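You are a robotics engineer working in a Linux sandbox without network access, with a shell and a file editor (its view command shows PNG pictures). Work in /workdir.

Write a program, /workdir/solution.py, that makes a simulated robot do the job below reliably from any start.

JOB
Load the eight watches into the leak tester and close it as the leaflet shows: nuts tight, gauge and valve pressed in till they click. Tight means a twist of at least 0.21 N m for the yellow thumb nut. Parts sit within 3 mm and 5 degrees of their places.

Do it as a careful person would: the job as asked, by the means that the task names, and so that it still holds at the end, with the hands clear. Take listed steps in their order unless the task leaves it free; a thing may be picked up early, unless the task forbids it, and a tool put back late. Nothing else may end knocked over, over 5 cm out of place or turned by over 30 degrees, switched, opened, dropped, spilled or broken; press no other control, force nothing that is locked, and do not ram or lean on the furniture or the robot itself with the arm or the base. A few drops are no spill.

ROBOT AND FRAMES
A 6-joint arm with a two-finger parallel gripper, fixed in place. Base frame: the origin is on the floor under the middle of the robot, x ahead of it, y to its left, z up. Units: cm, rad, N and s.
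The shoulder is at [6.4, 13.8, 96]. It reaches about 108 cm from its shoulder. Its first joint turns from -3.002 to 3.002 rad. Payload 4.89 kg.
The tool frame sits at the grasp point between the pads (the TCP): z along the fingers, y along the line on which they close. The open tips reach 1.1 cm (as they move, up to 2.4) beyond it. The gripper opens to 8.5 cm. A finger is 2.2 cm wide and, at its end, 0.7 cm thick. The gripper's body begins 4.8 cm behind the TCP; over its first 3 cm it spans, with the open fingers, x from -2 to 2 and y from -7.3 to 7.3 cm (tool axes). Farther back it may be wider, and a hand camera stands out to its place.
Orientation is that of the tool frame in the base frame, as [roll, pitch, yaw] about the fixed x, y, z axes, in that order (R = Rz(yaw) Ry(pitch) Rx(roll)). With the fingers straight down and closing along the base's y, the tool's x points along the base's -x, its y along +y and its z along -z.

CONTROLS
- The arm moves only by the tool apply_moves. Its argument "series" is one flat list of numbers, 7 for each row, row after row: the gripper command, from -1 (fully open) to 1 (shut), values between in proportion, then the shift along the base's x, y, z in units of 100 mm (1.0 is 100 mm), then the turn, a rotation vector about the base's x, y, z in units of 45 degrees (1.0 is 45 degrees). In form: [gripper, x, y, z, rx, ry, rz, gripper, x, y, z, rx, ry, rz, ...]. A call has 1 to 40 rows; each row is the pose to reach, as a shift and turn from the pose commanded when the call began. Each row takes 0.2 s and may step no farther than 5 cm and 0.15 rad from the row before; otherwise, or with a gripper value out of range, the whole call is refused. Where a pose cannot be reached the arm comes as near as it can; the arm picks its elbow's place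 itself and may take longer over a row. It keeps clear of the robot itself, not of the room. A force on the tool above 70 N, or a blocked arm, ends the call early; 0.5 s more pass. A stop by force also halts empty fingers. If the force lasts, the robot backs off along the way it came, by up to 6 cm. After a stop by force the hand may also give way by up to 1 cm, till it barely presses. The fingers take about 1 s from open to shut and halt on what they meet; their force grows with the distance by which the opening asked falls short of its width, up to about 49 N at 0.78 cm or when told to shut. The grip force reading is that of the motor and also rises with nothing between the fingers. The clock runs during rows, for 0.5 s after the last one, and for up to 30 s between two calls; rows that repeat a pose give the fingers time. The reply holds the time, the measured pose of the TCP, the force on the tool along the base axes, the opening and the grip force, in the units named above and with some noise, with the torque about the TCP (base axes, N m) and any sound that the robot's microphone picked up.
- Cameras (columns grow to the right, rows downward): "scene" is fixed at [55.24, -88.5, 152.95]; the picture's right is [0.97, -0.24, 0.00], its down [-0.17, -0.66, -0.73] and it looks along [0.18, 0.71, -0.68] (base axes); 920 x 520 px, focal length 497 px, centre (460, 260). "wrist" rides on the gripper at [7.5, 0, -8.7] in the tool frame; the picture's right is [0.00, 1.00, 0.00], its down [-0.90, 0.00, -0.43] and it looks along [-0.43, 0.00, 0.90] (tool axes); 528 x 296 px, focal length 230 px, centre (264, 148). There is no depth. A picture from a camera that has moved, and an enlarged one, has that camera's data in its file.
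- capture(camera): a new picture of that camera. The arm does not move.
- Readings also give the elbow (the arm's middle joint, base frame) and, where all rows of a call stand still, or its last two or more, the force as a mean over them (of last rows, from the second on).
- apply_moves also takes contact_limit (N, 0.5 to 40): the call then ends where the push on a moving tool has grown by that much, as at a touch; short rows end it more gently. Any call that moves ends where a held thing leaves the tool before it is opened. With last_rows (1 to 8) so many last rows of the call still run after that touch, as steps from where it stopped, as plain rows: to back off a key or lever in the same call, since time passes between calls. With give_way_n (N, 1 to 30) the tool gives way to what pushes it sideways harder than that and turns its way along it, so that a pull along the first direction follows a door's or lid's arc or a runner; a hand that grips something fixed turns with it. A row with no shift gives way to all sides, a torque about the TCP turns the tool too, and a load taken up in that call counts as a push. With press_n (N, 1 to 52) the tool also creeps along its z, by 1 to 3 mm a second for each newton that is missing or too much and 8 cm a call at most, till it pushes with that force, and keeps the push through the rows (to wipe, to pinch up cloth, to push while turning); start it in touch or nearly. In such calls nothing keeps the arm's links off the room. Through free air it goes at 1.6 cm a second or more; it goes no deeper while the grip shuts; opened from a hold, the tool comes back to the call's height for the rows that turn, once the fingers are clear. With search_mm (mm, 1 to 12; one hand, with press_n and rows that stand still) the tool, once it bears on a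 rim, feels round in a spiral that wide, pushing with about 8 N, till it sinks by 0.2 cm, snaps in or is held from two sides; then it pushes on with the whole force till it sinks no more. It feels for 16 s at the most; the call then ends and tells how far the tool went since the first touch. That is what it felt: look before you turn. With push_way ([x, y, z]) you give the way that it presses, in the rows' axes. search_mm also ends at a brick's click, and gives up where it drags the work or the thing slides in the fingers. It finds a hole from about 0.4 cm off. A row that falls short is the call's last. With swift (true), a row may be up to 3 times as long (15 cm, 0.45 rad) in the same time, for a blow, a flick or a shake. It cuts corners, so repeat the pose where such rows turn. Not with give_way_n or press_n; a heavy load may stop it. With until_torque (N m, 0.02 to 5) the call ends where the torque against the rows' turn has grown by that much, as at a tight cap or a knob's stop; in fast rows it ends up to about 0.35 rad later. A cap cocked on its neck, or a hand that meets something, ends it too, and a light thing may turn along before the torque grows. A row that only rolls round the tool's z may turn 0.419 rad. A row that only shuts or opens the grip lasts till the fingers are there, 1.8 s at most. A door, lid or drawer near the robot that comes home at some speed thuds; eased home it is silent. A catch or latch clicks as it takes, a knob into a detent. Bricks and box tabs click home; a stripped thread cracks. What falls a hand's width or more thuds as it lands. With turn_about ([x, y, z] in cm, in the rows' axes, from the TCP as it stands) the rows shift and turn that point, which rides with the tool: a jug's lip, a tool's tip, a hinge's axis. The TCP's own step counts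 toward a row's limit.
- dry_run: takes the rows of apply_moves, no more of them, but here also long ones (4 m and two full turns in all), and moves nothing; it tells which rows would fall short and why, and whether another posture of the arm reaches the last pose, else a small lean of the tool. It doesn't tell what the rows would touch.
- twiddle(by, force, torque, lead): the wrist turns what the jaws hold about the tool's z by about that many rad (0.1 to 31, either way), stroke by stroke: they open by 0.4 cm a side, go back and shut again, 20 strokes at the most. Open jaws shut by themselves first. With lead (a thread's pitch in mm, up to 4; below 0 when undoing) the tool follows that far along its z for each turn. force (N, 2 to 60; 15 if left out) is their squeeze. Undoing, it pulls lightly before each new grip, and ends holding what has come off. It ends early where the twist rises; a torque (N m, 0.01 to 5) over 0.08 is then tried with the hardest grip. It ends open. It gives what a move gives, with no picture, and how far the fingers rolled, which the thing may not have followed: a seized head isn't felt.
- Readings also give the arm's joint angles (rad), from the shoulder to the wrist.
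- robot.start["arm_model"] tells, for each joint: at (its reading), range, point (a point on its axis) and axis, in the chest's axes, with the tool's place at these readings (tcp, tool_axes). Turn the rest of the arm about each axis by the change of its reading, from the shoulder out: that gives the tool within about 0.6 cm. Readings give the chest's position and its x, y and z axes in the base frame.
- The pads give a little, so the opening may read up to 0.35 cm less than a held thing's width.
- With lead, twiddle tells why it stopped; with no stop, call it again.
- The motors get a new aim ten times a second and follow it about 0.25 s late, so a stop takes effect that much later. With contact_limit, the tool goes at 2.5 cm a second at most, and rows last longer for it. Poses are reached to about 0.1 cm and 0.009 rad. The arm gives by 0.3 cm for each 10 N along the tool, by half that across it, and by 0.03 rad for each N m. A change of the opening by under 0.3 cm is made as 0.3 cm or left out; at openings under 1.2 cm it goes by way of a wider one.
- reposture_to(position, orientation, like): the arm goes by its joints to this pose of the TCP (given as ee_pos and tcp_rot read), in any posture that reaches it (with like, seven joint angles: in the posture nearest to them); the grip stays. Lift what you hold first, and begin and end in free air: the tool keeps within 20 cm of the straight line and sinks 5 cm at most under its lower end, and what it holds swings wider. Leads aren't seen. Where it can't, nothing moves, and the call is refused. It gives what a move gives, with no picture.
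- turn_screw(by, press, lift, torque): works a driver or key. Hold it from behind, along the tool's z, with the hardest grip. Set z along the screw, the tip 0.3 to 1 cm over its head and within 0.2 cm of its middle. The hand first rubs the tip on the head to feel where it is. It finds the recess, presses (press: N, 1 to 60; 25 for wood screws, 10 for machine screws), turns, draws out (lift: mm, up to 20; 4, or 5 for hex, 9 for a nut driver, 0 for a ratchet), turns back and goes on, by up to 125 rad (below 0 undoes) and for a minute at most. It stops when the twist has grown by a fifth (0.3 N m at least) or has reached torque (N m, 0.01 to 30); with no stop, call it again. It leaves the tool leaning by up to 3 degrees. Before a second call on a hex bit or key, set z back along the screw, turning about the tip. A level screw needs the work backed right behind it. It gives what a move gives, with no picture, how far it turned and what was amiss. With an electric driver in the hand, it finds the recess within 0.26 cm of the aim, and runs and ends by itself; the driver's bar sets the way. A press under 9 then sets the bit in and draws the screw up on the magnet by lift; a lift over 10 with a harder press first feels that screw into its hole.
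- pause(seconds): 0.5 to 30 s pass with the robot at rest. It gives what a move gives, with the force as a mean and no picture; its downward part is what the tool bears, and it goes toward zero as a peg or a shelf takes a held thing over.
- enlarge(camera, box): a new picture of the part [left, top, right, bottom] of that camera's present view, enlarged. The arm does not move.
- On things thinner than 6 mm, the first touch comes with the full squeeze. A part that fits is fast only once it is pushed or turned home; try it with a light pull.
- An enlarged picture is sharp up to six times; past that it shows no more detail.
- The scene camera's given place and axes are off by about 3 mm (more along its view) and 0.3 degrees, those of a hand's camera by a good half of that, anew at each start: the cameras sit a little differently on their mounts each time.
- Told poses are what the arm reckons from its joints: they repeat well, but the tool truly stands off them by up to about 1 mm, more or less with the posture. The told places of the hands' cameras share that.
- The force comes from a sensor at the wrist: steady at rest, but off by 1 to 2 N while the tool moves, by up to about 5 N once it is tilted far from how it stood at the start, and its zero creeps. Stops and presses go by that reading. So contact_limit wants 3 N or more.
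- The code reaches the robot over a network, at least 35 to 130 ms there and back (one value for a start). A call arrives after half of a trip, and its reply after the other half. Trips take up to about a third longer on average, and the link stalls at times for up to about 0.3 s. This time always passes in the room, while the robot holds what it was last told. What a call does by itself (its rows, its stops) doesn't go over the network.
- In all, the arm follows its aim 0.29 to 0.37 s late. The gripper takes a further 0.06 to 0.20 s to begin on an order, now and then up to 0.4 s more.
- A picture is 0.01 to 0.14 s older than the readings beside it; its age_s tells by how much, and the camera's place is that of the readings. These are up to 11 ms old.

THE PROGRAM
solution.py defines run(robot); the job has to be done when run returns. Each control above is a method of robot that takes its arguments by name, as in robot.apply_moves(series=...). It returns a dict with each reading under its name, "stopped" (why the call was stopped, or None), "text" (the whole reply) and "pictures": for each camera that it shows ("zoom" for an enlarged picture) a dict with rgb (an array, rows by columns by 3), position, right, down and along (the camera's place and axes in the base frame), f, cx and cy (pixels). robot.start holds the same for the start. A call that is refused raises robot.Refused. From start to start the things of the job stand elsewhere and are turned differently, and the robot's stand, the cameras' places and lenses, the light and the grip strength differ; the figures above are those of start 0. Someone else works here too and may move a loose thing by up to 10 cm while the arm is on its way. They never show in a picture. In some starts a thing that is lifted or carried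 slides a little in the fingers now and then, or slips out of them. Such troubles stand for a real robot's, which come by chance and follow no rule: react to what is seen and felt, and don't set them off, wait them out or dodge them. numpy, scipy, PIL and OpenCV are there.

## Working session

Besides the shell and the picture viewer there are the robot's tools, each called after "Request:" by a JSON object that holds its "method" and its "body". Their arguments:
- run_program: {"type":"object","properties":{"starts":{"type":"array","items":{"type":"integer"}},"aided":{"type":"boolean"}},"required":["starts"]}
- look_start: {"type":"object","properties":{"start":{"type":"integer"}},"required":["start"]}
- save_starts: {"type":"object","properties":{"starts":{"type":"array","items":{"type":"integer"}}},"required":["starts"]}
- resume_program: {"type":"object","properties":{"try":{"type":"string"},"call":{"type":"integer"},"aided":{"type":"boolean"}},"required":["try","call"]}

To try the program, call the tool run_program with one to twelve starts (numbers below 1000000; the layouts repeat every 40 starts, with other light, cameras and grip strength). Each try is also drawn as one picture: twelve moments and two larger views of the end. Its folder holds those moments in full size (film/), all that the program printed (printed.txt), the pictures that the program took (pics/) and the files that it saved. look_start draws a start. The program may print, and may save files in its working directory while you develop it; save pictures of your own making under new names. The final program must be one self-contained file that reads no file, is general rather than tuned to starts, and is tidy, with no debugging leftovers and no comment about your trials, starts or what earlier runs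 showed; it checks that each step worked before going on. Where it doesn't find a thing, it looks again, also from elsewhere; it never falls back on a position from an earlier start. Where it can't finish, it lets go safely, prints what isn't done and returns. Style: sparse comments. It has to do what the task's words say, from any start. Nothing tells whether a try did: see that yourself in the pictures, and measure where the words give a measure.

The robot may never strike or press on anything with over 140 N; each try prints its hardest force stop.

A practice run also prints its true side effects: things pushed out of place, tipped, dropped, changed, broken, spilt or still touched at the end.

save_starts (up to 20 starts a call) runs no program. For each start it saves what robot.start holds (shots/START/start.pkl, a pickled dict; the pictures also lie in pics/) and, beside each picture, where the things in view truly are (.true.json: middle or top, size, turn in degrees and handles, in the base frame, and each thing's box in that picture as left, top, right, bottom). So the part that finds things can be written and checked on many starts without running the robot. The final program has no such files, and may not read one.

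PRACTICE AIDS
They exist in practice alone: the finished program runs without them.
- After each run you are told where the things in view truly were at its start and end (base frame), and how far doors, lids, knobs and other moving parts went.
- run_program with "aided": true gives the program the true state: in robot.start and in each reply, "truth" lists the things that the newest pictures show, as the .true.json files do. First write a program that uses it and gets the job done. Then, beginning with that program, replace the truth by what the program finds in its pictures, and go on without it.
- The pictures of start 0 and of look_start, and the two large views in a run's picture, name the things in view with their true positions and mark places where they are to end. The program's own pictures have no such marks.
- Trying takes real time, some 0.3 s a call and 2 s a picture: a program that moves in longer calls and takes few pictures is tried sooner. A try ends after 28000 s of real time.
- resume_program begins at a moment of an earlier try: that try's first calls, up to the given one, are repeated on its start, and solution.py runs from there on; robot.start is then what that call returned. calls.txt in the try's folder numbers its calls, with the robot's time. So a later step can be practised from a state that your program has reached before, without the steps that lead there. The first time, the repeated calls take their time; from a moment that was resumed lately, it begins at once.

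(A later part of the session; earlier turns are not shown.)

```bash
cd /workdir && cat src/4_bench.py src/0_head.py
```

```text
COUNTS = {"ring": 1, "disc": 2, "lid": 1, "block": 1, "barrel": 1, "nut": 3, "spacer": 2, "valve": 1, "gauge": 1,
          "watch": 8}
CELLS = np.dstack(np.meshgrid(np.arange(-30.0, 130), np.arange(-120.0, 120), [BENCH], indexing="ij"))


def mat_cells(view):
    ahead = (CELLS - view.eye) @ view.pose[:3, 2] > 5
    return (view.sample(view.mask("mat"), view.project(CELLS)) > 0.6) & ahead


def cells_of(points, fine=1):
    cells = np.round((points[:, :2] - CELLS[0, 0, :2]) * fine).astype(int)
    return tuple(np.clip(cells, 0, np.array(CELLS.shape[:2]) * fine - 1).T)


def widened(image, cells):
    return cv2.dilate(image, cv2.getStructuringElement(cv2.MORPH_ELLIPSE, (2 * cells + 1,) * 2))


def largest(mask):
    count, labels, stats, _ = cv2.connectedComponentsWithStats(mask.astype(np.uint8))
    return labels == 1 + stats[1:, cv2.CC_STAT_AREA].argmax() if count > 1 else mask


def overlapping(kind, place, fits):
    body = {"lid": 7.4, "block": 2.0, "gauge": 1.0, "watch": 1.9}
    return [fit for fit in fits if np.linalg.norm((fit.middle - place)[:2])
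            < 0.75 * sum(body.get(k, SHAPES[k].radius) for k in (kind, fit.kind))]


class Bench:
    """What is known to lie where: the tester with its fitted parts, the loose parts, the leaflet."""

    def __init__(self, base):
        self.base, self.z = base, base[2, 3]
        self.loose, self.fitted, self.fixed = [], [], []
        self.mat = np.zeros(CELLS.shape[:2], bool)
        self.leaflet = np.zeros((0, 3))
        self.leaflet_foot, self.last_seen = None, {}

    def add_mat(self, view):
        self.mat |= cv2.morphologyEx(mat_cells(view).astype(np.uint8), cv2.MORPH_OPEN, np.ones((3, 3))) > 0
        self.outline = cv2.convexHull(CELLS[largest(self.mat)][:, :2].astype(np.float32))

    def inland(self, place):
        return cv2.pointPolygonTest(self.outline, (float(place[0]), float(place[1])), True)

    def find_leaflet(self, view):
        """Takes the lower edge of the large bare patch behind the tester for the leaflet's foot."""
        local = np.dstack(np.meshgrid(np.arange(12.5, 42, 0.5), np.arange(-32, 32, 0.5), [0.0], indexing="ij"))
        white = view.sample(view.mask("white") * view.uncovered(self.tester), view.project(carry(self.base, local)))
        patch = largest(cv2.morphologyEx((white > 0.5).astype(np.uint8), cv2.MORPH_OPEN, np.ones((2, 2))) > 0)
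        hull = cv2.convexHull(local[patch][:, :2].astype(np.float32)) if patch.sum() > 150 else np.zeros((0, 1, 2))
        corners = cv2.approxPolyDP(hull, 1.0, True)[:, 0] if len(hull) else []
        sides = [(a, b) for a, b in zip(corners, np.roll(corners, -1, 0))
                 if a[1] - b[1] > max(18, 2 * abs(a[0] - b[0]))]
        if sides:
            a, b = (np.append(p, 0.0) for p in max(sides, key=lambda side: side[0][1] - side[1][1]))
            along = unit(b - a)
            self.leaflet_foot = carry(self.base, [a - 2 * along, b + 2 * along])
            slope = self.base[:3, :3] @ np.cross(UP, along) * 0.45 + UP
            foot = np.linspace(*self.leaflet_foot, 45)
            self.leaflet = np.vstack([foot + slope * h for h in np.arange(0.0, 30.0)])
            log("leaflet", a, b)  #DBG

    def behind_leaflet(self, place):
        if self.leaflet_foot is None:
            return False
        a, b = self.leaflet_foot
        return np.cross(b - a, place - a)[2] > 0 and -0.15 < (place - a) @ (b - a) / ((b - a) @ (b - a)) < 1.15

    @property
    def tester(self):
        return [("base", self.base)] + self.fitted

    @property
    def fallen(self):
        return [fit for fit in self.loose if fit.inspected and self.on_tester(fit.middle, 1.0)]

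    @property
    def ceiling(self):
        tops = [carry(fit.pose, SHAPES[fit.kind].cloud)[:, 2].max() for fit in self.loose if fit.inspected]
        return max(tops + [self.z + STUD_TOP]) + 2.0

    def things(self, but=None):
        return self.tester + self.fixed + [(fit.kind, fit.pose) for fit in self.loose if fit is not but]

    def all_of(self, kind):
        return sorted((fit for fit in self.loose if fit.kind == kind), key=lambda fit: -fit.rank)

    def sure_of(self, kind):
        return [fit for fit in self.sure if fit.kind == kind]

    def lacking(self, kind):
        return self.wanted(kind) - len(self.sure_of(kind))

    def obstacles(self, near, things, reach=25.0):
        points = np.vstack([carry(T, SHAPES[kind].cloud) for kind, T in things] + [self.leaflet])
        return points[np.linalg.norm(points[:, :2] - near[:2], axis=1) < reach]

    def heights(self, things, fine):
        points = self.obstacles(self.base[:3, 3], things, 200.0)
        heights = np.full(np.array(self.mat.shape) * fine, self.z, np.float32)
        np.maximum.at(heights, cells_of(points, fine), points[:, 2])
        return heights

    def relief(self):
        """The height to stay above at each half centimetre. Any low part may be anywhere, the barrel near its place."""
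        barrels = [("barrel", shifted(fit.pose, 10 * heading(a)))
                   for fit in self.all_of("barrel") for a in np.arange(16) * PI / 8]
        return np.maximum(widened(self.heights(self.things() + barrels, 2), 3), self.z + 3.5)

    def landings(self, kind, eye, place):
        """Where a fallen part seen toward a place may have its middle: on what lies there, or caught higher."""
        path = eye + np.outer(np.arange(8.0, 120.0, 0.25), unit(place - eye))
        heights, shape = self.heights(self.tester + self.known, 1), SHAPES[kind]
        tops = cv2.medianBlur(heights, 3), widened(heights, int(shape.radius)) + 4.0 * (kind == "barrel")
        ends = [(path[:, 2] < top[cells_of(path)] + shape.height / 2 + 0.4).argmax() for top in tops]
        stride = 18 if kind in LARGE else 8
        return path[np.arange(ends[0], ends[1] - stride // 2, -stride)]

    def oddities(self, view, kind):
        things, colour, radius = self.tester + self.fixed + self.known, CUES[kind][0], SHAPES[kind].radius
        odd = view.mask("bare") * (1 - view.mask("blue")) * view.uncovered([(k, T) for k, T in things if k != "lid"])
        if colour in ("red", "orange", "gold", "blue"):
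            alike = [(k, T) for k, T in things if k in CUES and CUES[k][0] == colour]
            odd = np.maximum(odd, view.mask(colour) * view.uncovered(alike))
        odd, places = view.plan(odd, self.z + 1.0, 0.15)
        inside = np.zeros(self.mat.shape, np.uint8)
        cv2.fillConvexPoly(inside, (self.outline[:, 0] - CELLS[0, 0, :2])[:, ::-1].astype(np.int32), 1)
        inside = cv2.erode(inside, np.ones((3, 3)))[cells_of(places.reshape(-1, 3))].reshape(odd.shape)
        spots = blobs(odd * inside > 0.5, places, 0.4 * radius, 1.3 * radius + 1.5)
        return [spot for spot in spots if not self.behind_leaflet(spot)]

    def free_spots(self, part, hip):
        taken = ~self.mat
        taken[cells_of(self.obstacles(hip, self.things(part), 150.0))] = True
        space = cv2.distanceTransform((~taken).astype(np.uint8), cv2.DIST_L2, 5)[::2, ::2] - SHAPES[part.kind].radius
        spots, away = CELLS[::2, ::2] * [1, 1, 0] + UP * self.z, np.linalg.norm(CELLS[::2, ::2, :2] - hip[:2], axis=2)
        cost = np.linalg.norm(spots - part.middle, axis=2) - 6 * np.minimum(space, 5.0) + 10 * np.maximum(away - 86, 0)
        margin, farthest = (0.8, 97.0) if part.kind in LARGE else (2.0, 86.0)
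        good = (space > margin) & (away > 50) & (away < farthest)
        return spots[good][np.argsort(cost[good])]

    def near(self, fit):
        things = self.tester + [(other.kind, other.pose) for other in self.sure if other is not fit]
        return [(kind, T) for kind, T in things if apart(T, fit.pose) < SHAPES[kind].radius + 12]

    @property
    def sure(self):
        return [fit for fit in self.loose if fit.rank > 0.9]

    @property
    def known(self):
        return [(fit.kind, fit.pose) for fit in self.sure]

    def shown(self, view, fit, load):
        probes = fit.middle + 0.9 * min(SHAPES[fit.kind].radius, 7.4) * heading(np.arange(12) * PI / 6)
        return view.sees(probes, self.near(fit) + load).mean()

    def on_tester(self, place, margin=0.0):
        return abs(carry(inverse(self.base), place)[:2]).max() < 11.0 + margin

    def possible(self, place):
        return self.inland(place) > 0.5 and not self.behind_leaflet(place) and not self.on_tester(place)

    def update(self, view, load=()):
        load = list(load)
        for fit in list(self.loose):
            if self.shown(view, fit, load) > 0.8:
                again = settle([view], fit.kind, fit.pose, self.near(fit) + load)
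                unlike = again.merit < 0.35 and (again.support < 0.45 or again.colour < 0.3)
                if again.support < 0.3 if fit.inspected else unlike:
                    self.forget(fit)
                elif view.scale(fit.middle) > 0.9 * fit.scale and not fit.inspected:
                    fit.pose, fit.scale = again.pose, view.scale(fit.middle)
        for kinds in (LARGE, SMALL):
            sure, found = [fit for fit in self.sure if kinds is SMALL or fit.kind != "block"], []
            unknown = view.uncovered(self.tester + self.known + load + (self.fixed if kinds is SMALL else []))
            for kind in (kind for kind in kinds if self.wanted(kind, load)):
                for place, cue in seeds(view, kind, self.z, unknown):
                    if self.possible(place) and not overlapping(kind, place, sure):
                        fit = match(view, kind, place, self.z, 1.5 if kind == "gauge" else 0.9, self.tester + load)
                        fit.rank, fit.scale = fit.merit + 0.3 * cue, view.scale(place)
                        if self.possible(fit.middle) and self.shown(view, fit, load) > 0.6:
                            found.append(fit)
            for fit in sorted(found, key=lambda fit: -fit.rank):
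                rivals = overlapping(fit.kind, fit.middle, self.loose)
                if fit.rank > max([0.8 if kinds is LARGE else 0.62] + [rival.rank + 0.02 for rival in rivals]):
                    self.loose = [other for other in self.loose if other not in rivals] + [fit]
        self.loose = [fit for kind in COUNTS for k, fit in enumerate(self.all_of(kind))
                      if k < self.wanted(kind, load) or fit.rank > 0.9]

    def vacate(self, fit):
        self.loose.remove(fit)
        self.mat |= np.linalg.norm(CELLS[..., :2] - fit.middle[:2], axis=2) < SHAPES[fit.kind].radius + 1.5

    def forget(self, fit):
        log("forget", fit)  #DBG
        self.loose.remove(fit)
        self.last_seen[fit.kind] = fit.middle

    def examine(self, fit, views, afresh=False):
        """Measures a part in close pictures; False if they do not bear it out."""
        near = self.near(fit)
        best = refit(views, fit.kind, fit.pose, near, fit.inspected)
        if (afresh or best.merit < 0.7) and not fit.inspected:
            other = match(views[0], fit.kind, fit.middle, self.z, others=near)
            best = other if other.merit > best.merit + 0.05 else best
        log("close", best, "was", show(fit.pose))  #DBG
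        keep("close", views, fit.kind, best.pose)  #DBG
        if best.support < 0.45 if fit.inspected else best.merit < 0.7:
            self.forget(fit)
            return False
        fit.pose, fit.rank, fit.scale = best.pose, max(fit.rank, best.merit + 0.3), views[0].scale(fit.middle)
        return True

    def enter(self, fit):
        fit.rank, fit.inspected = 1.4, True
        if fit.kind in ("spacer", "barrel") and fit.pose[:3, 2] @ (UP - unit(fit.middle) * [0.2, 0.2, 0]) < 0:
            fit.pose = overturned(fit.kind, fit.pose)
        if tilt_of(fit.pose) * SHAPES[fit.kind].radius < 0.15 and abs(fit.pose[2, 3] - self.z) < 0.2:
            fit.pose = frame([*fit.pose[:2, 3], self.z], yaw=yaw_of(fit.pose))
        doubtful = overlapping(fit.kind, fit.middle, [other for other in self.loose if other not in self.sure])
        self.loose = [other for other in self.loose if other not in doubtful] + [fit]

    def neighbours(self, fit):
        gaps = [(apart(other.pose, fit.pose) - SHAPES[other.kind].radius, other) for other in self.loose
                if other is not fit and other.kind != "block"]
        return [other for gap, other in sorted(gaps, key=lambda pair: pair[0]) if gap < 8.0]

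    def wanted(self, kind, load=()):
        return COUNTS[kind] - sum(other == kind for other, _ in self.fitted + list(load))
"""Loads eight watches into the leak tester and closes it. Units: cm, rad, N."""
from collections import Counter
from contextlib import suppress
from functools import lru_cache
from itertools import chain, islice, product

import cv2
import numpy as np
from scipy.spatial import cKDTree
from scipy.spatial.transform import Rotation

PI = np.pi
UP = np.array([0.0, 0.0, 1.0])
HALF_TURN = np.diag([-1.0, -1.0, 1.0, 1.0])
BENCH = 74.0


class Trouble(Exception):
    """A step that cannot be finished."""


class Setback(Trouble):
    """A mishap after which a step may be tried again."""


class Slipped(Trouble):
    """The held part has left the fingers."""


def unit(v):
    v = np.asarray(v, float)
    return v / (np.linalg.norm(v, axis=-1, keepdims=True) + 1e-12)


def wrap(angle, period=2 * PI):
    return (angle + period / 2) % period - period / 2


def heading(angle):
    return np.stack([np.cos(angle), np.sin(angle), 0 * angle], -1)


def bearing(v):
    return np.arctan2(v[1], v[0])


def turned(rotvec):
    return Rotation.from_rotvec(rotvec).as_matrix()


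def rotvec(R):
    return Rotation.from_matrix(R).as_rotvec()


def frame(p=(0, 0, 0), R=None, yaw=0.0):
    T = np.eye(4)
    T[:3, :3] = turned(UP * yaw) if R is None else R
    T[:3, 3] = p
    return T


def inverse(T):
    return frame(-T[:3, :3].T @ T[:3, 3], T[:3, :3].T)


def carry(T, points):
    return np.asarray(points, float) @ T[:3, :3].T + T[:3, 3]


def shifted(T, step):
    return frame(T[:3, 3] + step, T[:3, :3])


def about(pivot, turn):
    R = turned(turn)
    return frame(pivot - R @ pivot, R)


def yaw_of(T):
    return bearing(T[:3, 0])


def tilt_of(T):
    return np.arccos(np.clip(T[2, 2], -1, 1))


def apart(A, B):
    return np.linalg.norm(A[:2, 3] - B[:2, 3])


def pointing(yaw, lean=0.0):
    """Fingers down and leaning toward yaw, with the camera behind them."""
    return turned(UP * yaw) @ turned([0, -lean, 0]) @ np.diag([-1.0, 1.0, -1.0])
```

```bash
cd /workdir && cat src/2_vision.py
```

```text
MAT_COLOUR = np.array([0.5, 1.0, 0.89])


def hsv(rgb):
    return cv2.split(cv2.cvtColor(cv2.GaussianBlur(rgb.astype(np.float32), (0, 0), 0.8), cv2.COLOR_RGB2HSV))


def mat_gain(picture):
    """The channel gains that give the mat in a picture its own colour."""
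    hue, sat, value = hsv(picture["rgb"])
    mat = (hue > 100) & (hue < 212) & (sat > 0.3) & (value > 25)
    gain = MAT_COLOUR / (np.median(picture["rgb"][mat], axis=0) + 1) if mat.mean() > 0.05 else np.ones(3)
    return gain / gain.mean()


def balanced(rgb, gain):
    """An image without its colour cast; a burnt-out channel is never left the darkest."""
    even = (rgb * gain).astype(np.float32)
    return np.where(rgb > 249, np.maximum(even, np.median(even, axis=2, keepdims=True)), even)


class View:
    """A picture with its camera; mount is the hand camera's offset from its given place."""

    def __init__(self, picture, mount=None, gain=1.0, tool=None, width=8.5, level=70.0):
        self.rgb, self.level = balanced(picture["rgb"], gain), level
        self.size = np.array(self.rgb.shape[1::-1])
        self.f, self.centre = picture["f"], np.array([picture["cx"], picture["cy"]])
        axes = np.column_stack([picture[k] for k in ("right", "down", "along")])
        self.given = frame(picture["position"], Rotation.from_matrix(axes).as_matrix())
        self.tool, self.hand = tool, hand_boxes(width)
        self.cache = {}
        self.remount(np.eye(4) if mount is None else mount)

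    def remount(self, mount):
        self.pose = self.given @ mount
        self.eye = self.pose[:3, 3]

    def project(self, points):
        q = (points - self.eye) @ self.pose[:3, :3]
        return q[..., :2] / np.maximum(q[..., 2:], 0.5) * self.f + self.centre

    def scale(self, point):
        return self.f / max((point - self.eye) @ self.pose[:3, 2], 1.0)

    def inside(self, uv, border=3):
        return ((uv > border) & (uv < self.size - border)).all(-1)

    def sample(self, image, uv):
        at = (uv.reshape(-1, uv.shape[-2], 2) - 0.5).astype(np.float32)
        return cv2.remap(image, at, None, cv2.INTER_LINEAR).reshape(uv.shape[:-1] + image.shape[2:])

    def behind_hand(self, points):
        if self.tool is None:
            return np.zeros(len(points), bool)
        local = carry(inverse(self.tool), points)[:, None]
        d = carry(inverse(self.tool), self.eye) - local + 1e-9
        boxes = self.hand[:-2]
        ta, tb = (boxes[:, 0] - 0.05 - local) / d, (boxes[:, 1] + 0.05 - local) / d
        enter, leave = np.minimum(ta, tb).max(2), np.maximum(ta, tb).min(2)
        return (np.minimum(leave, 1) > np.maximum(enter, 0)).any(1)

    def sees(self, points, others=()):
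        seen = self.inside(self.project(points)) & ~self.behind_hand(points)
        for kind, T in others:
            back = inverse(T)
            seen &= ~SHAPES[kind].hides(carry(back, points), carry(back, self.eye), 0.06)
        return seen

    def edges(self, kind, T, others=()):
        shape, eye = SHAPES[kind], carry(inverse(T), self.eye)
        P, tangent = shape.facing(eye)
        free = ~shape.hides(P, eye, -0.04)
        P, tangent = P[free], tangent[free]
        if shape.skin is not None:
            P, tangent = (np.vstack(pair) for pair in zip((P, tangent), shape.silhouette(eye)))
        P, tangent = carry(T, P), tangent @ T[:3, :3].T
        seen = self.sees(P, others)
        P, tangent = P[seen], tangent[seen]
        uv = self.project(P)
        along = unit(self.project(P + 0.01 * tangent) - uv)
        return P, uv, np.stack([-along[:, 1], along[:, 0]], 1)

    def grain(self, blur):
        """Edge direction (as a doubled angle) times a saturating edge strength."""
        blur = 2 ** (round(2 * np.log2(max(blur, 1.0))) / 2)
        if blur not in self.cache:
            smooth = cv2.GaussianBlur(self.rgb, (0, 0), blur)
            gx, gy = (cv2.Sobel(smooth, -1, *d) * blur / 8 for d in ((1, 0), (0, 1)))
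            xx, xy, yy = (gx * gx).sum(2), (gx * gy).sum(2), (gy * gy).sum(2)
            floor = 2 * np.sqrt(np.median(xx + yy)) + 3
            self.cache[blur] = np.dstack([xx - yy, 2 * xy]) / (xx + yy + floor ** 2)[..., None]
        return self.cache[blur]

    def strength(self, uv, normal, blur):
        doubled = np.stack([normal[:, 0] ** 2 - normal[:, 1] ** 2, 2 * normal.prod(1)], 1)
        return (self.sample(self.grain(blur), uv) * doubled).sum(-1)

    def offsets(self, uv, normal, reach):
        """How far along each normal the nearest clear edge lies, and whether there is one."""
        if "smooth" not in self.cache:
            self.cache["smooth"] = cv2.GaussianBlur(self.rgb, (0, 0), 0.7)
        s = np.arange(-reach - 1.5, reach + 1.6, 0.5)
        line = uv[:, None] + s[:, None] * normal[:, None]
        side = normal[:, None, ::-1] * [1, -1]
        profile = sum(self.sample(self.cache["smooth"], line + k * side) for k in (-1, 0, 1)) / 3
        g, s = np.linalg.norm(profile[:, 2:] - profile[:, :-2], axis=2), s[1:-1]
        before, mid, after = g[:, :-2], g[:, 1:-1], g[:, 2:]
        peaks = mid * ((mid >= before) & (mid > after))
        at = np.arange(len(g)), (peaks / (peaks + 12) * np.exp(-(s[1:-1] / reach) ** 2 / 2)).argmax(1)
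        shift = (before[at] - after[at]) / np.minimum(before[at] - 2 * mid[at] + after[at], -1e-6) / 4
        found = s[1:-1][at[1]] + shift
        clear = self.strength(uv + found[:, None] * normal, normal, 1.0) > 0.12
        return found, clear & (peaks[at] > 2)

    def slopes(self, P, normal):
        """How far each edge moves along its normal for a shift of its point."""
        q = (P - self.eye) @ self.pose[:3, :3]
        local = np.column_stack([normal, -(normal * q[:, :2]).sum(1) / q[:, 2]]) * self.f / q[:, 2:]
        return local @ self.pose[:3, :3].T

    def mask(self, name):
        if name not in self.cache:
            hue, sat, value = hsv(self.rgb)
            mat = (hue > 125) & (hue < 192) & (sat > 0.2)
            level = self.level = np.median(value[mat]) if mat.mean() > 0.25 else self.level
            masks = {"mat": mat, "bare": ~mat,
                     "red": ((hue > 340) | (hue < 15)) & (sat > 0.42) & (value > 25),
                     "orange": (hue > 15) & (hue < 39) & (sat > 0.5) & (value > 40),
                     "gold": (hue > 36) & (hue < 72) & (sat > 0.3) & (value > 35),
                     "brass": (hue > 22) & (hue < 110) & (sat > 0.25),
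                     "blue": (hue > 198) & (hue < 245) & (sat > 0.45) & (value > 30),
                     "white": (sat < 0.25) & (value > min(1.15 * level, 150)),
                     "cream": ~mat & (sat < 0.45) & (value > min(level, 130)),
                     "pale": (sat < 0.33) & (value > 0.9 * level), "dark": value < 1.1 * level,
                     "grey": (sat < 0.33) | (value < 0.45 * level)}
            self.cache.update({k: m.astype(np.float32) for k, m in masks.items()})
        return self.cache[name]

    def uncovered(self, things):
        free = np.ones(self.rgb.shape[:2], np.float32)
        pieces = [carry(T, piece) for kind, T in things for piece in SHAPES[kind].pieces]
        if self.tool is not None:
            pieces += [carry(self.tool, box_corners(box)) for box in self.hand[[0, 1, 2, 4, 5, 6]]]
        for piece in pieces:
            uv = self.project(piece)
            if abs(uv).max() < 2e4:
                cv2.fillConvexPoly(free, cv2.convexHull(uv.astype(np.int32)), 0)
        return cv2.erode(free, np.ones((5, 5), np.uint8))

    def plan(self, image, z, step):
        """An image redrawn as seen from above at height z, with the place of each cell."""
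        corners = np.array([[0, 0], [1, 0], [0, 1], [1, 1]]) * self.size
        rays = np.column_stack([(corners - self.centre) / self.f, np.ones(4)]) @ self.pose[:3, :3].T
        ground = self.eye[:2] + rays[:, :2] / np.maximum(-rays[:, 2:], 0.15) * (self.eye[2] - z)
        low, high = np.clip(ground.min(0), -30, 125), np.clip(ground.max(0), -30, 125)
        low[1], high[1] = np.clip([ground[:, 1].min(), ground[:, 1].max()], -120, 120)
        x, y = np.meshgrid(*(np.arange(a - step, b + step, step) for a, b in zip(low, high)), indexing="ij")
        places = np.dstack([x, y, np.full_like(x, z)])
        return self.sample(image, self.project(places)), places


class Fit:
    """A part's pose with the share of its edges (support) and colours that agree."""

    def __init__(self, kind, pose, support=0.0, colour=0.0, seen=0, rank=0.0):
        self.kind, self.pose, self.support, self.colour, self.seen = kind, pose, support, colour, seen
        self.rank, self.scale, self.inspected, self.barred = rank, 0.0, False, []

    @property
    def middle(self):
        return SHAPES[self.kind].middle(self.pose)

    @property
    def merit(self):
        return self.support * min(1.0, self.colour / 0.8) * min(1.0, self.seen / 30)

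    @property
    def evidence(self):
        return (self.merit - 0.4) * self.seen ** 0.3
    #DBG
    def __repr__(self):  #DBG
        return "%s%s s%.2f c%.2f n%d" % (self.kind, show(self.pose), self.support, self.colour, self.seen)  #DBG


FLAT = (1.0, 1.0, 0.02, 0.003, 0.003, 0.3)
LEVEL = (1.0, 1.0, 0.5, 0.003, 0.003, 0.3)
LOOSE = (1.0, 1.0, 0.3, 0.1, 0.1, 0.3)
FREE = (1.0, 1.0, 1.0, 0.3, 0.3, 0.3)


def grid(reach, count, first=(1, 0, 0), second=(0, 1, 0)):
    a, b = np.meshgrid(*[np.linspace(-reach, reach, count)] * 2)
    return np.outer(a, first) + np.outer(b, second)


def scan(views, kind, poses, shifts, step, others=(), keep=1):
    results = []
    for T in poses:
        scores = []
        for view in views:
            P, _, normal = view.edges(kind, T, others)
            if len(P) >= 10:
                thin = slice(None, None, len(P) * len(views) // 150 + 1)
                blur = 0.55 * step * view.scale(T[:3, 3])
                scores.append(view.strength(view.project(P[thin] + shifts[:, None]), normal[thin], blur).mean(1))
        if scores:
            score = np.sum(scores, 0)
            results.append((score.max(), shifted(T, shifts[score.argmax()])))
    return [T for _, T in sorted(results, key=lambda r: -r[0])[:keep]]


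def refine(views, kind, T, spread=FLAT, others=(), reach=0.25):
    """Pulls a pose onto the edges; spread is how far it may shift and turn along each axis."""
    pivot = SHAPES[kind].middle(T)
    start, x, prior = T, np.zeros(6), np.diag(np.array(spread, float) ** -2)
    for share in (1.0, 0.6, 0.3, 0.15, 0.1):
        rows, gaps, widths = [], [], []
        for view in views:
            P, uv, normal = view.edges(kind, T, others)
            if len(P):
                width = np.clip(share * reach * view.scale(pivot), 1.5, 25)
                gap, found = view.offsets(uv, normal, width)
                slope = view.slopes(P, normal)[found]
                rows.append(np.hstack([slope, np.cross(P[found] - pivot - x[:3], slope)]))
                gaps.append(gap[found])
                widths.append(np.full(found.sum(), max(0.5, width / 4)))
        if sum(map(len, gaps)) < 8:
            return Fit(kind, T)
        x = x + robust_step(np.vstack(rows), np.concatenate(gaps), np.concatenate(widths), prior, x)
        T = shifted(about(pivot, x[3:]) @ start, x[:3])
    return judge(views, kind, T, others)


def robust_step(rows, gaps, widths, prior, x):
    step = np.zeros(len(x))
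    for _ in range(6):
        weight = min(1.0, 60 / len(gaps)) / (widths ** 2 + (gaps - rows @ step) ** 2)
        step = np.linalg.solve(rows.T * weight @ rows + prior, rows.T * weight @ gaps - prior @ x)
    return step


def judge(views, kind, T, others=()):
    hits, colours, shape = [], [], SHAPES[kind]
    for view in views:
        _, uv, normal = view.edges(kind, T, others)
        if len(uv):
            slack = max(0.8, 0.035 * view.scale(T[:3, 3]))
            gap, found = view.offsets(uv, normal, 2 * slack)
            hits += list(found & (abs(gap) < slack))
        eye = carry(inverse(T), view.eye)
        for name, P, face in shape.paint:
            P = carry(T, P[((unit(eye - P) * face).sum(1) > 0.3) & ~shape.hides(P, eye, -0.04)])
            P = P[view.sees(P, others)]
            if len(P):
                colours += list(view.sample(view.mask(name), view.project(P)))
    return Fit(kind, T, np.mean(hits) if hits else 0.0, np.mean(colours) if colours else 1.0, len(hits))


# Tilt, height of the stem's tip, and the distance from there to the bulk, of parts on their side.
LYING = {"valve": [(1.446, 0.66, 3.1)], "gauge": [(0.835, 0.24, 2.6), (1.59, 2.25, 2.8)]}


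def lying(spot, yaw, tilt, height, middle):
    R = turned(UP * yaw) @ turned([0, tilt, 0])
    return frame(spot + UP * height - R[:, 2] * [middle, middle, 0], R)


def resting(kind, place, bench):
    shape, spot = SHAPES[kind], np.array([place[0], place[1], bench])
    count = 1 if shape.period is None else int(np.ceil(shape.period * max(shape.radius, 3) / 0.7))
    poses = [frame(spot, yaw=k * (shape.period or 0) / count) for k in range(count)]
    if kind == "ring":
        poses.append(frame(spot + UP * 1.3))
    if kind in ("nut", "valve", "gauge"):
        poses += [overturned(kind, T) for T in poses]
    return poses + [lying(spot, a, *way) for a in np.arange(24) * PI / 12 for way in LYING.get(kind, ())]


def match(view, kind, place, bench, reach=0.9, others=()):
    keep = 4 if kind in ("nut", "valve", "gauge") else 2
    starts = scan([view], kind, resting(kind, place, bench), grid(reach, 11), reach / 5, others, keep)
    fits = [settle([view], kind, T, others) for T in starts]
    return max(fits, key=lambda fit: fit.merit, default=Fit(kind, np.eye(4)))


def settle(views, kind, T, others=(), reach=0.3):
    free = kind == "ring" or tilt_of(T) > 0.1
    return refine(views, kind, T, (1.0, 1.0, 0.1, 0.03, 0.03, 0.3) if free else FLAT, others=others, reach=reach)


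def refit(views, kind, T, others=(), measured=False):
    """The best fit near a pose at rest; a pose measured from several sides is kept while it fits."""
    fits = [settle(views, kind, T, others, reach) for reach in (0.1, 0.3)]
    if measured and fits[0].support > 0.6:
        return fits[0]
    if max(fit.merit for fit in fits) < 0.88:
        spins = [about(fits[0].middle, UP * k * 0.25 / SHAPES[kind].radius) @ T for k in range(-6, 7)]
        starts = scan(views[:1], kind, spins, grid(0.75, 11), 0.15, others, keep=2)
        fits += [settle(views, kind, S, others, 0.15) for S in starts]
    return max(fits, key=lambda fit: fit.support if measured else fit.merit)


def orientations(kind):
    step = PI / 20 if kind in LARGE else PI / 10
    steepest = PI / 2 if kind in ("spacer", "barrel") else 1.3 if kind in LARGE else PI
    spins = np.arange(0.0, SHAPES[kind].period or step, step)
    for tilt in np.arange(0.0, steepest + 0.01, step):
        count = max(1, round(2 * PI * np.sin(tilt) / step))
        for towards, spin in product(np.arange(count) * 2 * PI / count, spins):
            yield turned(heading(towards) * tilt) @ turned(UP * spin)


def polish(views, kind, T, others, reach):
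    T = refine(views, kind, T, FREE, others, reach).pose
    return refine(views, kind, T, FREE, others, 0.2)


def lookalikes(views, fit, others):
    heights = {WAISTS[fit.kind], SHAPES[fit.kind].height / 2} if fit.kind in SMALL else ()
    return [polish(views, fit.kind, overturned(fit.kind, fit.pose, height), others, 0.5) for height in heights]


def locate(views, kind, middle, others):
    """Fits of a part that lies in any way about a point, apart from the known ones."""
    step, count = (1.1, 9) if kind in LARGE else (0.45, 7)
    shifts = np.vstack([grid(step * (count - 1) / 2, count) + UP * step * k for k in range(-2, 3)])
    for T in (T for other, T in others if other == kind):
        shifts = shifts[np.linalg.norm(middle + shifts - SHAPES[kind].middle(T), axis=1) > 0.9]
    poses = (frame(middle - R[:, 2] * SHAPES[kind].height / 2, R) for R in orientations(kind))
    fits = [polish(views, kind, T, others, step) for T in scan(views, kind, poses, shifts, step, keep=14)]
    for fit in sorted(fits, key=lambda fit: -fit.support)[:3] if kind in SMALL else []:
        fits += lookalikes(views, fit, others)
        level = about(fit.middle, np.cross(fit.pose[:3, 2], UP) * np.sign(fit.pose[2, 2])) @ fit.pose
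        for T, reach in product((level, shifted(level, -UP * 0.3)), (0.2, 0.4)):
            fits.append(polish(views, kind, refine(views, kind, T, LEVEL, others, reach).pose, others, 0.15))
    return fits


def blobs(mask, places, least, most):
    step = places[1, 0, 0] - places[0, 0, 0]
    mask = cv2.morphologyEx(mask.astype(np.uint8), cv2.MORPH_OPEN, np.ones((3, 3)))
    mask = cv2.morphologyEx(mask, cv2.MORPH_CLOSE, np.ones((5, 5)))
    circles = map(cv2.minEnclosingCircle, cv2.findContours(mask, cv2.RETR_EXTERNAL, cv2.CHAIN_APPROX_SIMPLE)[0])
    return [places[0, 0] + [row * step, column * step, 0]
            for (column, row), radius in sorted(circles, key=lambda c: -c[1]) if least < radius * step < most]


def changed(view, before, places):
    """Where two pictures from the same standpoint differ, on a plan, whatever their exposure."""
    now, then = (cv2.GaussianBlur(v.sample(v.rgb, v.project(places)), (0, 0), 1.0) for v in (view, before))
    for k in range(3):
        levels = [np.percentile(image[..., k], np.arange(10, 81, 5)) for image in (then, now)]
        then[..., k] = np.polyval(np.polyfit(*levels, 1), then[..., k])
    ceiling = np.minimum(then.max((0, 1)), now.max((0, 1)))
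    now, then = np.minimum(now, ceiling), np.minimum(then, ceiling)
    low, high = cv2.erode(then, np.ones((3, 3))), cv2.dilate(then, np.ones((3, 3)))
    return (np.maximum(now - high, low - now) > 6 + 0.05 * then).any(2)


def placed(views, kind, goal, others):
    turns = np.arange(8) * PI / 28 if kind == "nut" else [0.0]
    starts = scan(views[:1], kind, [goal @ frame(yaw=a) for a in turns], grid(0.8, 9, UP, 0 * UP), 0.15, others, keep=2)
    fits = [refine(views, kind, T, LOOSE, others=others, reach=reach) for T in [goal] + starts for reach in (0.1, 0.35)]
    return max(fits, key=lambda fit: fit.support)


def crown_side(view, T):
    """1 if a watch has its crown on its +x side, else -1; the camera faces one of its long sides."""
    side = np.sign(carry(inverse(T), view.eye)[0])
    y, z = np.meshgrid(np.linspace(0.05, 1.25, 49), np.linspace(0.4, 0.8, 11), indexing="ij")
    patch = view.sample(view.rgb, view.project(carry(T, np.dstack([side * (1.65 + 0 * y), side * y, z]))))
    patch = cv2.GaussianBlur(patch, (0, 0), 1.5).reshape(len(y), -1)
    detail = np.std(patch - np.vander(y[:, 0], 4) @ np.polyfit(y[:, 0], patch, 3))
    contrast = min(np.sqrt(np.mean((patch[22:31].mean(0) - rim.mean(0)) ** 2)) for rim in (patch[8:14], patch[39:45]))
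    log("crown %.1f side %d" % (np.sqrt(detail * contrast), side))  #DBG
    return side if detail * contrast > 21 else -side


# Colour, height, and the radii between which the colour is present and absent.
CUES = {"base": ("bare", 1.6, (0, 10.5), (16, 18)), "ring": ("red", 1.6, (6.8, 7.8), (0, 5.5)),
        "lid": ("blue", 1.3, (0, 7.2), (7.8, 9.5)), "disc": ("bare", 0.4, (0, 6.2), (6.8, 7.8)),
        "block": ("bare", 1.8, (0, 2.4), (5.6, 6.4)), "nut": ("gold", 1.5, (0.5, 1.3), (2.2, 2.8)),
        "spacer": ("orange", 0.9, (0.6, 1.2), (1.9, 2.4)), "valve": ("red", 1.2, (0, 0.8), (1.7, 2.6)),
        "watch": ("grey", 0.8, (0, 1.6), (2.7, 3.3)), "gauge": ("bare", 2.4, (0, 1.8), (3.4, 4.0)),
        "barrel": (None, 7.0, (6.9, 7.4), (7.7, 8.2))}


def seeds(view, kind, bench, unknown):
    colour, height, present, absent = CUES[kind]
    step = 0.5 if kind in ("base", "lid") else 0.25
    image = view.mask(colour) if colour else np.log(view.rgb[..., 0] + 15)
    layers, places = view.plan(np.dstack([image * unknown, unknown]), bench + height, step)
    n = int(max(present[1], absent[1]) / step) + 1
    r = np.hypot(*np.mgrid[-n:n + 1, -n:n + 1]) * step

    def mean(low, high):
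        kernel = ((r >= low) & (r <= high)).astype(np.float32)
        total, share = cv2.split(cv2.filter2D(layers, -1, kernel / kernel.sum(), borderType=cv2.BORDER_CONSTANT))
        return total / np.maximum(share, 0.05), share

    score, share = mean(*present)
    if colour:
        score = (score - mean(*absent)[0]) * (share > 0.7)
    else:
        score = 8 * (score - np.maximum(mean(*absent)[0], mean(6.1, 6.6)[0])) * (share > 0.6)
    found = []
    while len(found) < (10 if kind == "watch" else 5) and score.max() > 0.4:
        place = places[np.unravel_index(score.argmax(), score.shape)]
        found.append((place, min(score.max(), 1.0)))
        score[np.linalg.norm(places - place, axis=2) < max(present[1], 2.5)] = 0
    return found


def calibrate(views, base):
    """The hand camera's mount and the base's pose that fit all views of the base together."""
    mount, x = np.eye(4), np.zeros(10)
    prior = np.diag(np.array([0.3, 0.3, 0.3, 0.005, 0.005, 0.005, 1.0, 1.0, 0.1, 0.05]) ** -2)
    start = base
    for reach in (0.6, 0.45, 0.3, 0.2, 0.1, 0.07, 0.07):
        rows, gaps, widths = [], [], []
        for view in views:
            view.remount(mount)
            P, uv, normal = view.edges("base", base)
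            width = max(1.5, reach * view.scale(base[:3, 3]))
            gap, found = view.offsets(uv, normal, width)
            P, slope, axes = P[found], view.slopes(P, normal)[found], view.pose[:3, :3]
            rows.append(np.hstack([-slope @ axes, -np.cross(P - view.eye, slope) @ axes,
                                   slope, np.cross(P - base[:3, 3], slope)[:, 2:]]))
            gaps.append(gap[found])
            widths.append(np.full(found.sum(), max(0.4, width / 4)))
        x = x + robust_step(np.vstack(rows), np.concatenate(gaps), np.concatenate(widths), prior / 8, x)
        mount = frame(x[:3], turned(x[3:6]))
        base = frame(start[:3, 3] + x[6:9], yaw=yaw_of(start) + x[9])
    for view in views:
        view.remount(mount)
    log("calibration", np.round(x, 4), [judge([v], "base", base) for v in views])  #DBG
    return mount, base
```

```bash
cd /workdir && cat src/6_hand.py src/9_debug.py && cat tools/off.py && cat runs/045_start23/printed.txt | tail -30; ls runs/045_start23 | head; sed -n 1,5p runs/045_start23/calls.txt
```

```text
class Load:
    """A held part: its pose in the tool frame and how it looked when it was taken."""

    def __init__(self, kind, pose, width, bias, support):
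        self.kind, self.pose, self.width, self.bias, self.support = kind, pose, width, bias, support
        self.origin = None

    @property
    def grip(self):
        return Grip(inverse(self.pose), self.width, 0.0)


class Hand:
    def __init__(self, robot):
        self.robot, self.arm = robot, Arm(robot)
        self.optics = View(robot.start["pictures"]["wrist"])
        self.lens = inverse(self.arm.pose) @ self.optics.given
        self.mount, self.gain, self.level = np.eye(4), 1.0, 70.0
        self.bench, self.held = None, None

    def look(self, point=None, span=0.0):
        if point is None:
            picture = self.robot.capture(camera="wrist")["pictures"]["wrist"]
        else:
            q, size = carry(inverse(self.arm.pose @ self.lens @ self.mount), point), self.optics.size
            half = np.clip(span * self.optics.f / q[2] / size[1], 1 / 12, 0.49) * size
            middle = np.clip(q[:2] / q[2] * self.optics.f + self.optics.centre, half, size - half)
            box = [float(v) for v in (*(middle - half), *(middle + half))]
            picture = self.robot.enlarge(camera="wrist", box=box)["pictures"]["zoom"]
        return View(picture, self.mount, self.gain, self.arm.pose, self.arm.width, self.level)

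    def views_of(self, kind, T, held=False):
        """Close pictures of a part. A held part rides with the camera, so they are tied to the tool."""
        shape = SHAPES[kind]
        views = [self.look(shape.middle(T), shape.radius + 1.3)]
        for spot in carry(T, STUDS + UP * 1.4) if kind == "lid" else carry(T, [UP * 1.7]) if kind == "disc" else []:
            if views[0].sees(spot[None], [(kind, T)])[0]:
                views.append(self.look(spot, 2.2))
        for view in views if held else []:
            view.given = self.arm.pose @ self.lens
            view.remount(self.mount)
        return views

    def facing(self, point, distance, yaw, lean=0.0):
        for more in np.arange(0.0, 0.7, 0.1):
            R = turned(heading(bearing(point - self.arm.hip) - PI / 2) * more) @ pointing(yaw, lean)
            T = frame(point - R @ (self.lens[:3, 3] + distance * unit([-0.24, 0, 0.97])), R)
            if self.arm.spare(T) > 1.0:
                break
        return self.arm.within(T, 1.0)

    def face(self, point, distance, yaw, lean=0.0):
        for farther in (0, 8, 16, 24):
            T = self.raised(self.facing(point, distance + farther, yaw, lean))
            if self.leaflet_gap([T]) > 5.0:
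                break
        self.travel(self.arm.within(T))

    def views_around(self, point, span, start):
        choices, views, sights = [], [], []
        probes = point + np.vstack([UP * 0.8, heading(np.arange(6) * PI / 3) * span / 4 + UP * 0.3])
        for yaw, lean in product(start + np.arange(8) * PI / 4, (0.35, 0.0)):
            T = self.raised(self.facing(point, max(30.0, 2.4 * span), yaw, lean))
            if self.arm.reaches(T) and self.leaflet_gap([T]) > 5.0:
                eye, hidden = carry(T, self.lens[:3, 3]), np.zeros(len(probes), bool)
                for kind, S in self.bench.tester:
                    hidden |= SHAPES[kind].hides(carry(inverse(S), probes), carry(inverse(S), eye), 0.0)
                choices.append((T, unit(eye - point), 0.3 * lean - 1.2 * hidden.mean()))
        for _ in range(min(3, len(choices))):
            T, sight, _ = max(choices, key=lambda c: c[2] + min([0.8] + [np.linalg.norm(c[1] - s) for s in sights]))
            sights.append(sight)
            self.travel(T)
            views.append(self.look(point, span))
        return views

    @property
    def load(self):
        return [(self.held.kind, self.arm.pose @ self.held.pose)] if self.held else []

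    def body(self):
        points = [hand_corners(1.0)[0]]
        for box in hand_boxes(self.arm.width):
            axes = [np.linspace(low, high, int((high - low) / 1.6) + 2) for low, high in box.T]
            points.append(np.stack(np.meshgrid(*axes), -1).reshape(-1, 3))
        if self.held:
            points.append(carry(self.held.pose, SHAPES[self.held.kind].cloud))
        return np.vstack(points)

    def raised(self, T, over=0.0):
        lack = max(self.bench.ceiling, over) - np.vstack([carry(T, self.body()), self.arm.underside(T)])[:, 2].min()
        return shifted(T, UP * max(lack, 0.0))

    def over_all(self, way):
        """A way with one rise and one fall that keeps a load clear of all that is known."""
        relief, body, need = self.bench.relief(), self.body(), []
        for T in way:
            P = np.vstack([carry(T, body), self.arm.underside(T)])
            lack = (relief[cells_of(P, 2)] + 1.5 - P[:, 2]).max()
            need.append(np.clip(T[2, 3] + lack, T[2, 3], self.raised(T)[2, 3]))
        need = np.max([need, np.append(need[1:], 0), np.append(0, need[:-1])], axis=0)
        need = np.minimum(np.maximum.accumulate(need), np.maximum.accumulate(need[::-1])[::-1])
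        return [shifted(T, UP * (z - T[2, 3])) for T, z in zip(way, need)]

    def leaflet_gap(self, poses):
        if not len(self.bench.leaflet):
            return np.inf
        body = self.body()
        return cKDTree(self.bench.leaflet).query(np.vstack([carry(T, body) for T in poses]))[0].min()

    def go(self, *goals, **options):
        stopped = self.arm.move(*goals, **options)
        if self.held and (self.arm.empty or "left the tool" in (stopped or "")):
            raise Slipped
        return stopped

    def travel(self, goal):
        arm = self.arm
        for pull in (0.0, 6.0, 12.0, 20.0):
            ends = [shifted(T, -pull * heading(bearing(T[:3, 3] - arm.hip))) for T in (arm.aim, goal)]
            across = arm.steps(*ends, 2.0 if self.held else 3.8)
            way = [arm.aim] + arm.steps(arm.aim, ends[0], 2.0) + across + arm.steps(ends[1], goal, 2.0)
            way = [arm.within(T, 0.5) for T in (self.over_all(way) if self.held else map(self.raised, way))]
            if self.leaflet_gap(way) > min(3.0, self.leaflet_gap([way[0], way[-1]]) - 0.1):
                break
        first, last = (shifted(T, UP * min(4.0, high[2, 3] - T[2, 3]))
                       for T, high in ((arm.aim, way[0]), (goal, way[-1])))
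        path = [arm.aim, first, *way, last, goal]
        path = [b for a, b in zip(path, path[1:]) if np.linalg.norm(a - b) > 0.01]
        if path and self.go(*path, rest=2, pace=2.5 if self.held else 4.0):
            raise Setback("the arm was stopped on its way")
        arm.resync()

    def withdraw(self, over=0.0):
        self.travel(self.arm.within(self.raised(self.arm.aim, over), 0.5))

    def close_on(self, part, grip, final):
        """Shuts the fingers and measures how the part sits between them; False if it is not there."""
        self.arm.open(grip.width - 0.3 if part.kind in ("watch", "spacer", "nut") else 0.0)
        log("closed", self.arm.width, self.arm.state["grasp_force"])  #DBG
        if self.arm.empty or not grip.width - 0.5 < self.arm.width < grip.width + 0.3:
            return False
        tool, near = self.arm.pose, self.bench.near(part)
        views = self.views_of(part.kind, part.pose, True)
        fit = refit(views, part.kind, part.pose, near, part.inspected)
        if part.inspected and tilt_of(part.pose) < 1.0:
            shifts = [refine(views, part.kind, fit.pose, LOOSE, near, reach) for reach in (0.15, 0.4)]
            fit = max(fit, *shifts, key=lambda fit: fit.support)
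        free = refine(views, part.kind, fit.pose, LOOSE, others=near, reach=0.08)
        log("gripped", fit, "free", show(inverse(fit.pose) @ free.pose), "in tool", show(inverse(tool) @ fit.pose @ grip.tool))  #DBG
        keep("grip", views, part.kind, fit.pose)  #DBG
        bias = inverse(free.pose) @ fit.pose
        self.held = Load(part.kind, inverse(tool) @ fit.pose, self.arm.width, bias, fit.support)
        if part.kind == "watch" and final and crown_side(views[0], fit.pose) < 0:
            self.held.pose, self.held.bias = self.held.pose @ HALF_TURN, HALF_TURN @ self.held.bias @ HALF_TURN
        if part.kind in LARGE and not self.bench.on_tester(part.middle, 1.0):
            self.held.origin = fit.pose
        self.bench.vacate(part)
        return True

    def has_slid(self):
        """Measures the load again and tells whether it has moved in the fingers."""
        held, tool = self.held, self.arm.pose
        was, axes = tool @ held.pose, tool[:3, :3]
        views = self.views_of(held.kind, was, True)
        fits = [refine(views, held.kind, was, LOOSE, reach=reach) for reach in (0.08, 0.3)]
        if max(fit.support for fit in fits) < 0.9 * held.support:
            pads = carry(tool, UP * (tip_reach(held.width) - 0.5))
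            swings = [about(pads, axes[:, 1] * angle) @ was for angle in 0.5 * np.sinh(np.arange(-15, 16) * 0.12)]
            if held.kind in ("disc", "lid", "nut"):
                swings += [was @ frame(yaw=angle) for angle in np.arange(-12, 13) * 0.03]
            for T in scan(views[:1], held.kind, swings, grid(1.2, 17, axes[:, 0], axes[:, 2]), 0.15, keep=4):
                fits.append(refine(views, held.kind, T, LOOSE, reach=0.2))
        best, same = max(fits, key=lambda fit: fit.support), judge(views, held.kind, was)
        now = best.pose @ held.bias
        slid = best.support > same.support + 0.04 and displacement(held.kind, was, now) > 0.1
        log("in hand", best, "same %.2f of %.2f" % (same.support, held.support), "change", show(inverse(was) @ now), "SLID" if slid else "")  #DBG
        keep("hand", views, held.kind, was)  #DBG
        if slid:
            held.pose = inverse(tool) @ now
        return slid

    def holding_at(self, goal, height=0.0):
        return shifted(goal, UP * height) @ inverse(self.held.pose)

    def height_over(self, goal):
        return self.load[0][1][2, 3] - goal[2, 3]

    def lower(self, goal, start, force=6.0):
        """Brings the load down onto its goal till it touches; returns the height that is left."""
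        if not self.go(self.holding_at(goal, start), pace=0.5, contact_limit=force):
            self.arm.resync()
            self.go(self.holding_at(goal, -0.6), pace=0.4, contact_limit=force, rest=0)
        log("lowered", show(inverse(goal) @ self.load[0][1]), self.arm.state["force"])  #DBG
        return self.height_over(goal)

    def press(self, force, rows=8, stroke=0 * UP, **options):
        """Pushes straight down, draws the hand through a stroke, then eases off."""
        arm, down = self.arm, [0.0, 0.0, -1.0]
        self.go(*[arm.aim] * rows, shifted(arm.aim, stroke), pace=0.4, rest=0, press_n=force, push_way=down, **options)
        arm.aim = arm.pose
        self.go(arm.aim, rest=5, press_n=2.0, push_way=down)
        arm.aim = arm.pose

    def push_at(self, poses, clearance, force=0.0, stroke=0 * UP):
        """Touches, presses or sweeps with the shut fingers from the first pose that has room; False if none has."""
        arm, bench = self.arm, self.bench
        points = bench.obstacles(poses[0][:3, 3], bench.things())
        for T in poses:
            over, way = shifted(T, UP * 2.8), [shifted(T, share * stroke) for share in (0.0, 0.3, 0.6, 1.0)]
            free = (arm.reaches(S, 1.0) and room(S, 0, 0, points, bench.z) > clearance for S in way)
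            if arm.reaches(over) and all(free):
                arm.open(0.0)
                self.travel(over)
                touched = self.go(T, pace=0.4, contact_limit=10.0, rest=0)
                if touched and force:
                    self.press(force, 15, stroke)
                elif stroke.any():
                    self.go(way[-1], pace=0.4, contact_limit=5.0)
                self.go(shifted(over, arm.pose[:3, 3] * [1, 1, 0] - T[:3, 3] * [1, 1, 0]))
                self.withdraw()
                arm.open(5.0)
                return True
        return False

    def let_go(self, gap=0.3):
        width, self.held = self.held.width, None
        self.arm.open(width + 0.2 + 2 * gap)
import pickle, time
LOG = []
FAST = False


def log(*a):
    if not LOG:
        LOG.append(open("log.txt", "w"))
    print(*a, file=LOG[0], flush=True)


def extra(state):
    known = ("time", "ee_pos", "tcp_rot", "force", "mean force", "moment", "grip_width", "grasp_force", "joint", "elbow", "chest", "stopped")
    return " | ".join(l[:200] for l in state["text"].split("\n") if not l.startswith(known))


def show(T):
    return "[%.2f %.2f %.2f y%.1f t%.1f]" % (*T[:3, 3], np.degrees(yaw_of(T)), np.degrees(tilt_of(T)))


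KEPT = [0]


def keep(tag, views, *data):
    KEPT[0] += 1
    slim = [dict(rgb=np.clip(v.rgb, 0, 255).astype(np.uint8), f=v.f, cx=v.centre[0], cy=v.centre[1], position=v.eye, right=v.pose[:3, 0], down=v.pose[:3, 1], along=v.pose[:3, 2], tool=v.tool, width=2 * v.hand[0, 0, 1], level=v.level) for v in views]
    pickle.dump((slim, *data), open("k%03d_%s_%s.pkl" % (KEPT[0], tag, data[0]), "wb"))


def unkeep(path):
    slim, *data = pickle.load(open(path, "rb"))
    return [[View(p, tool=p["tool"], width=p["width"], level=p.get("level", 70.0)) for p in slim], *data]


def truth_near(robot, kind, point):
    word = {"ring": "sealing ring", "lid": "pressure lid"}.get(kind, kind)
    near = [t for t in getattr(robot, "seen", []) if word in t["name"] and "centre" in t]
    near.sort(key=lambda t: np.linalg.norm(np.array(t["centre"]) - point))
    return "TRUTH " + str([(t["centre"], t.get("yaw"), t.get("tilt")) for t in near[:1]])


class Counted:
    def __init__(self, robot):
        self.inner, self.start, self.calls = robot, robot.start, 0
        self.Refused, self.seen, self.now = robot.Refused, [], robot.start
        if RESUME:
            self.start = pickle.load(open(RESUME, "rb"))["start"]

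    def __getattr__(self, name):
        def call(**k):
            self.calls += 1
            r = getattr(self.inner, name)(**k)
            if r.get("truth"):
                self.seen = r["truth"]
            return r
        return call


def checkpoint(job, name):
    hand, bench = job.hand, job.bench
    state = dict(calls=job.robot.calls, done=job.done, lens=hand.lens, mount=hand.mount, gain=hand.gain, level=hand.level, aim=job.arm.aim, grip=job.arm.grip, start=START[0],
                 bench={k: v for k, v in vars(bench).items() if k != "loose"}, loose=[dict(vars(f), barred=[]) for f in bench.loose])
    pickle.dump(state, open("c%03d.pkl" % job.robot.calls, "wb"))
    log("\n=====", name, "call", job.robot.calls, "time", job.arm.state["time"], "cpu %.0f" % time.process_time())


START = [None]


def resumed(robot):
    if not RESUME:
        START[0] = {k: v for k, v in robot.start.items()}
        return None
    state = pickle.load(open(RESUME, "rb"))
    now, robot.start, robot.calls = getattr(robot, "now", {}), state["start"], state["calls"]
    START[0] = state["start"]
    job = Job(robot)
    job.done, hand = state["done"], job.hand
    hand.lens, hand.mount, hand.gain, job.arm.aim, job.arm.grip = (state[k] for k in ("lens", "mount", "gain", "aim", "grip"))
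    if "ee_pos" in now:
        job.arm.state = now
    if job.arm.aim is None:
        job.arm.aim = job.arm.pose
    hand.level = state.get("level", 70.0)
    job.scout.bench = hand.bench = job.bench = Bench(state["bench"]["base"])
    vars(job.bench).update(state["bench"])
    for d in state["loose"]:
        job.bench.loose.append(Fit(d["kind"], d["pose"]))
        vars(job.bench.loose[-1]).update(d)
    job.planner = Planner(job.arm, job.bench)
    kinds = [k for k, _ in job.bench.fitted]
    if "lid" not in kinds and "watch" in kinds[-6:] and kinds[-1] != "disc":
        disc = [T for kind, T in job.bench.fitted if kind == "disc"][-1]
        job.pockets = Seat("watch", [disc @ frame(heading(a) * POCKET + UP * DISC_PLATE, yaw=a) for a in np.arange(4) * PI / 2], 0.5)
    if "ee_pos" in now:
        job.scout.record()
    return job
import sys; sys.path[:0]=['/workdir/tmp','/workdir/tools']
import lib
from lib import *
class Fake:
    start={}; calls=0
def load(path):
    lib.RESUME=path
    return resumed(Fake())
A disc slipped out of the fingers.
A lid slipped out of the fingers.
calls.txt
film
film.png
pics
printed.txt
solution.py
1 3.8 s apply_moves
2 3.9 s capture
3 4.1 s capture
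4 6.9 s apply_moves
5 7.0 s capture
```

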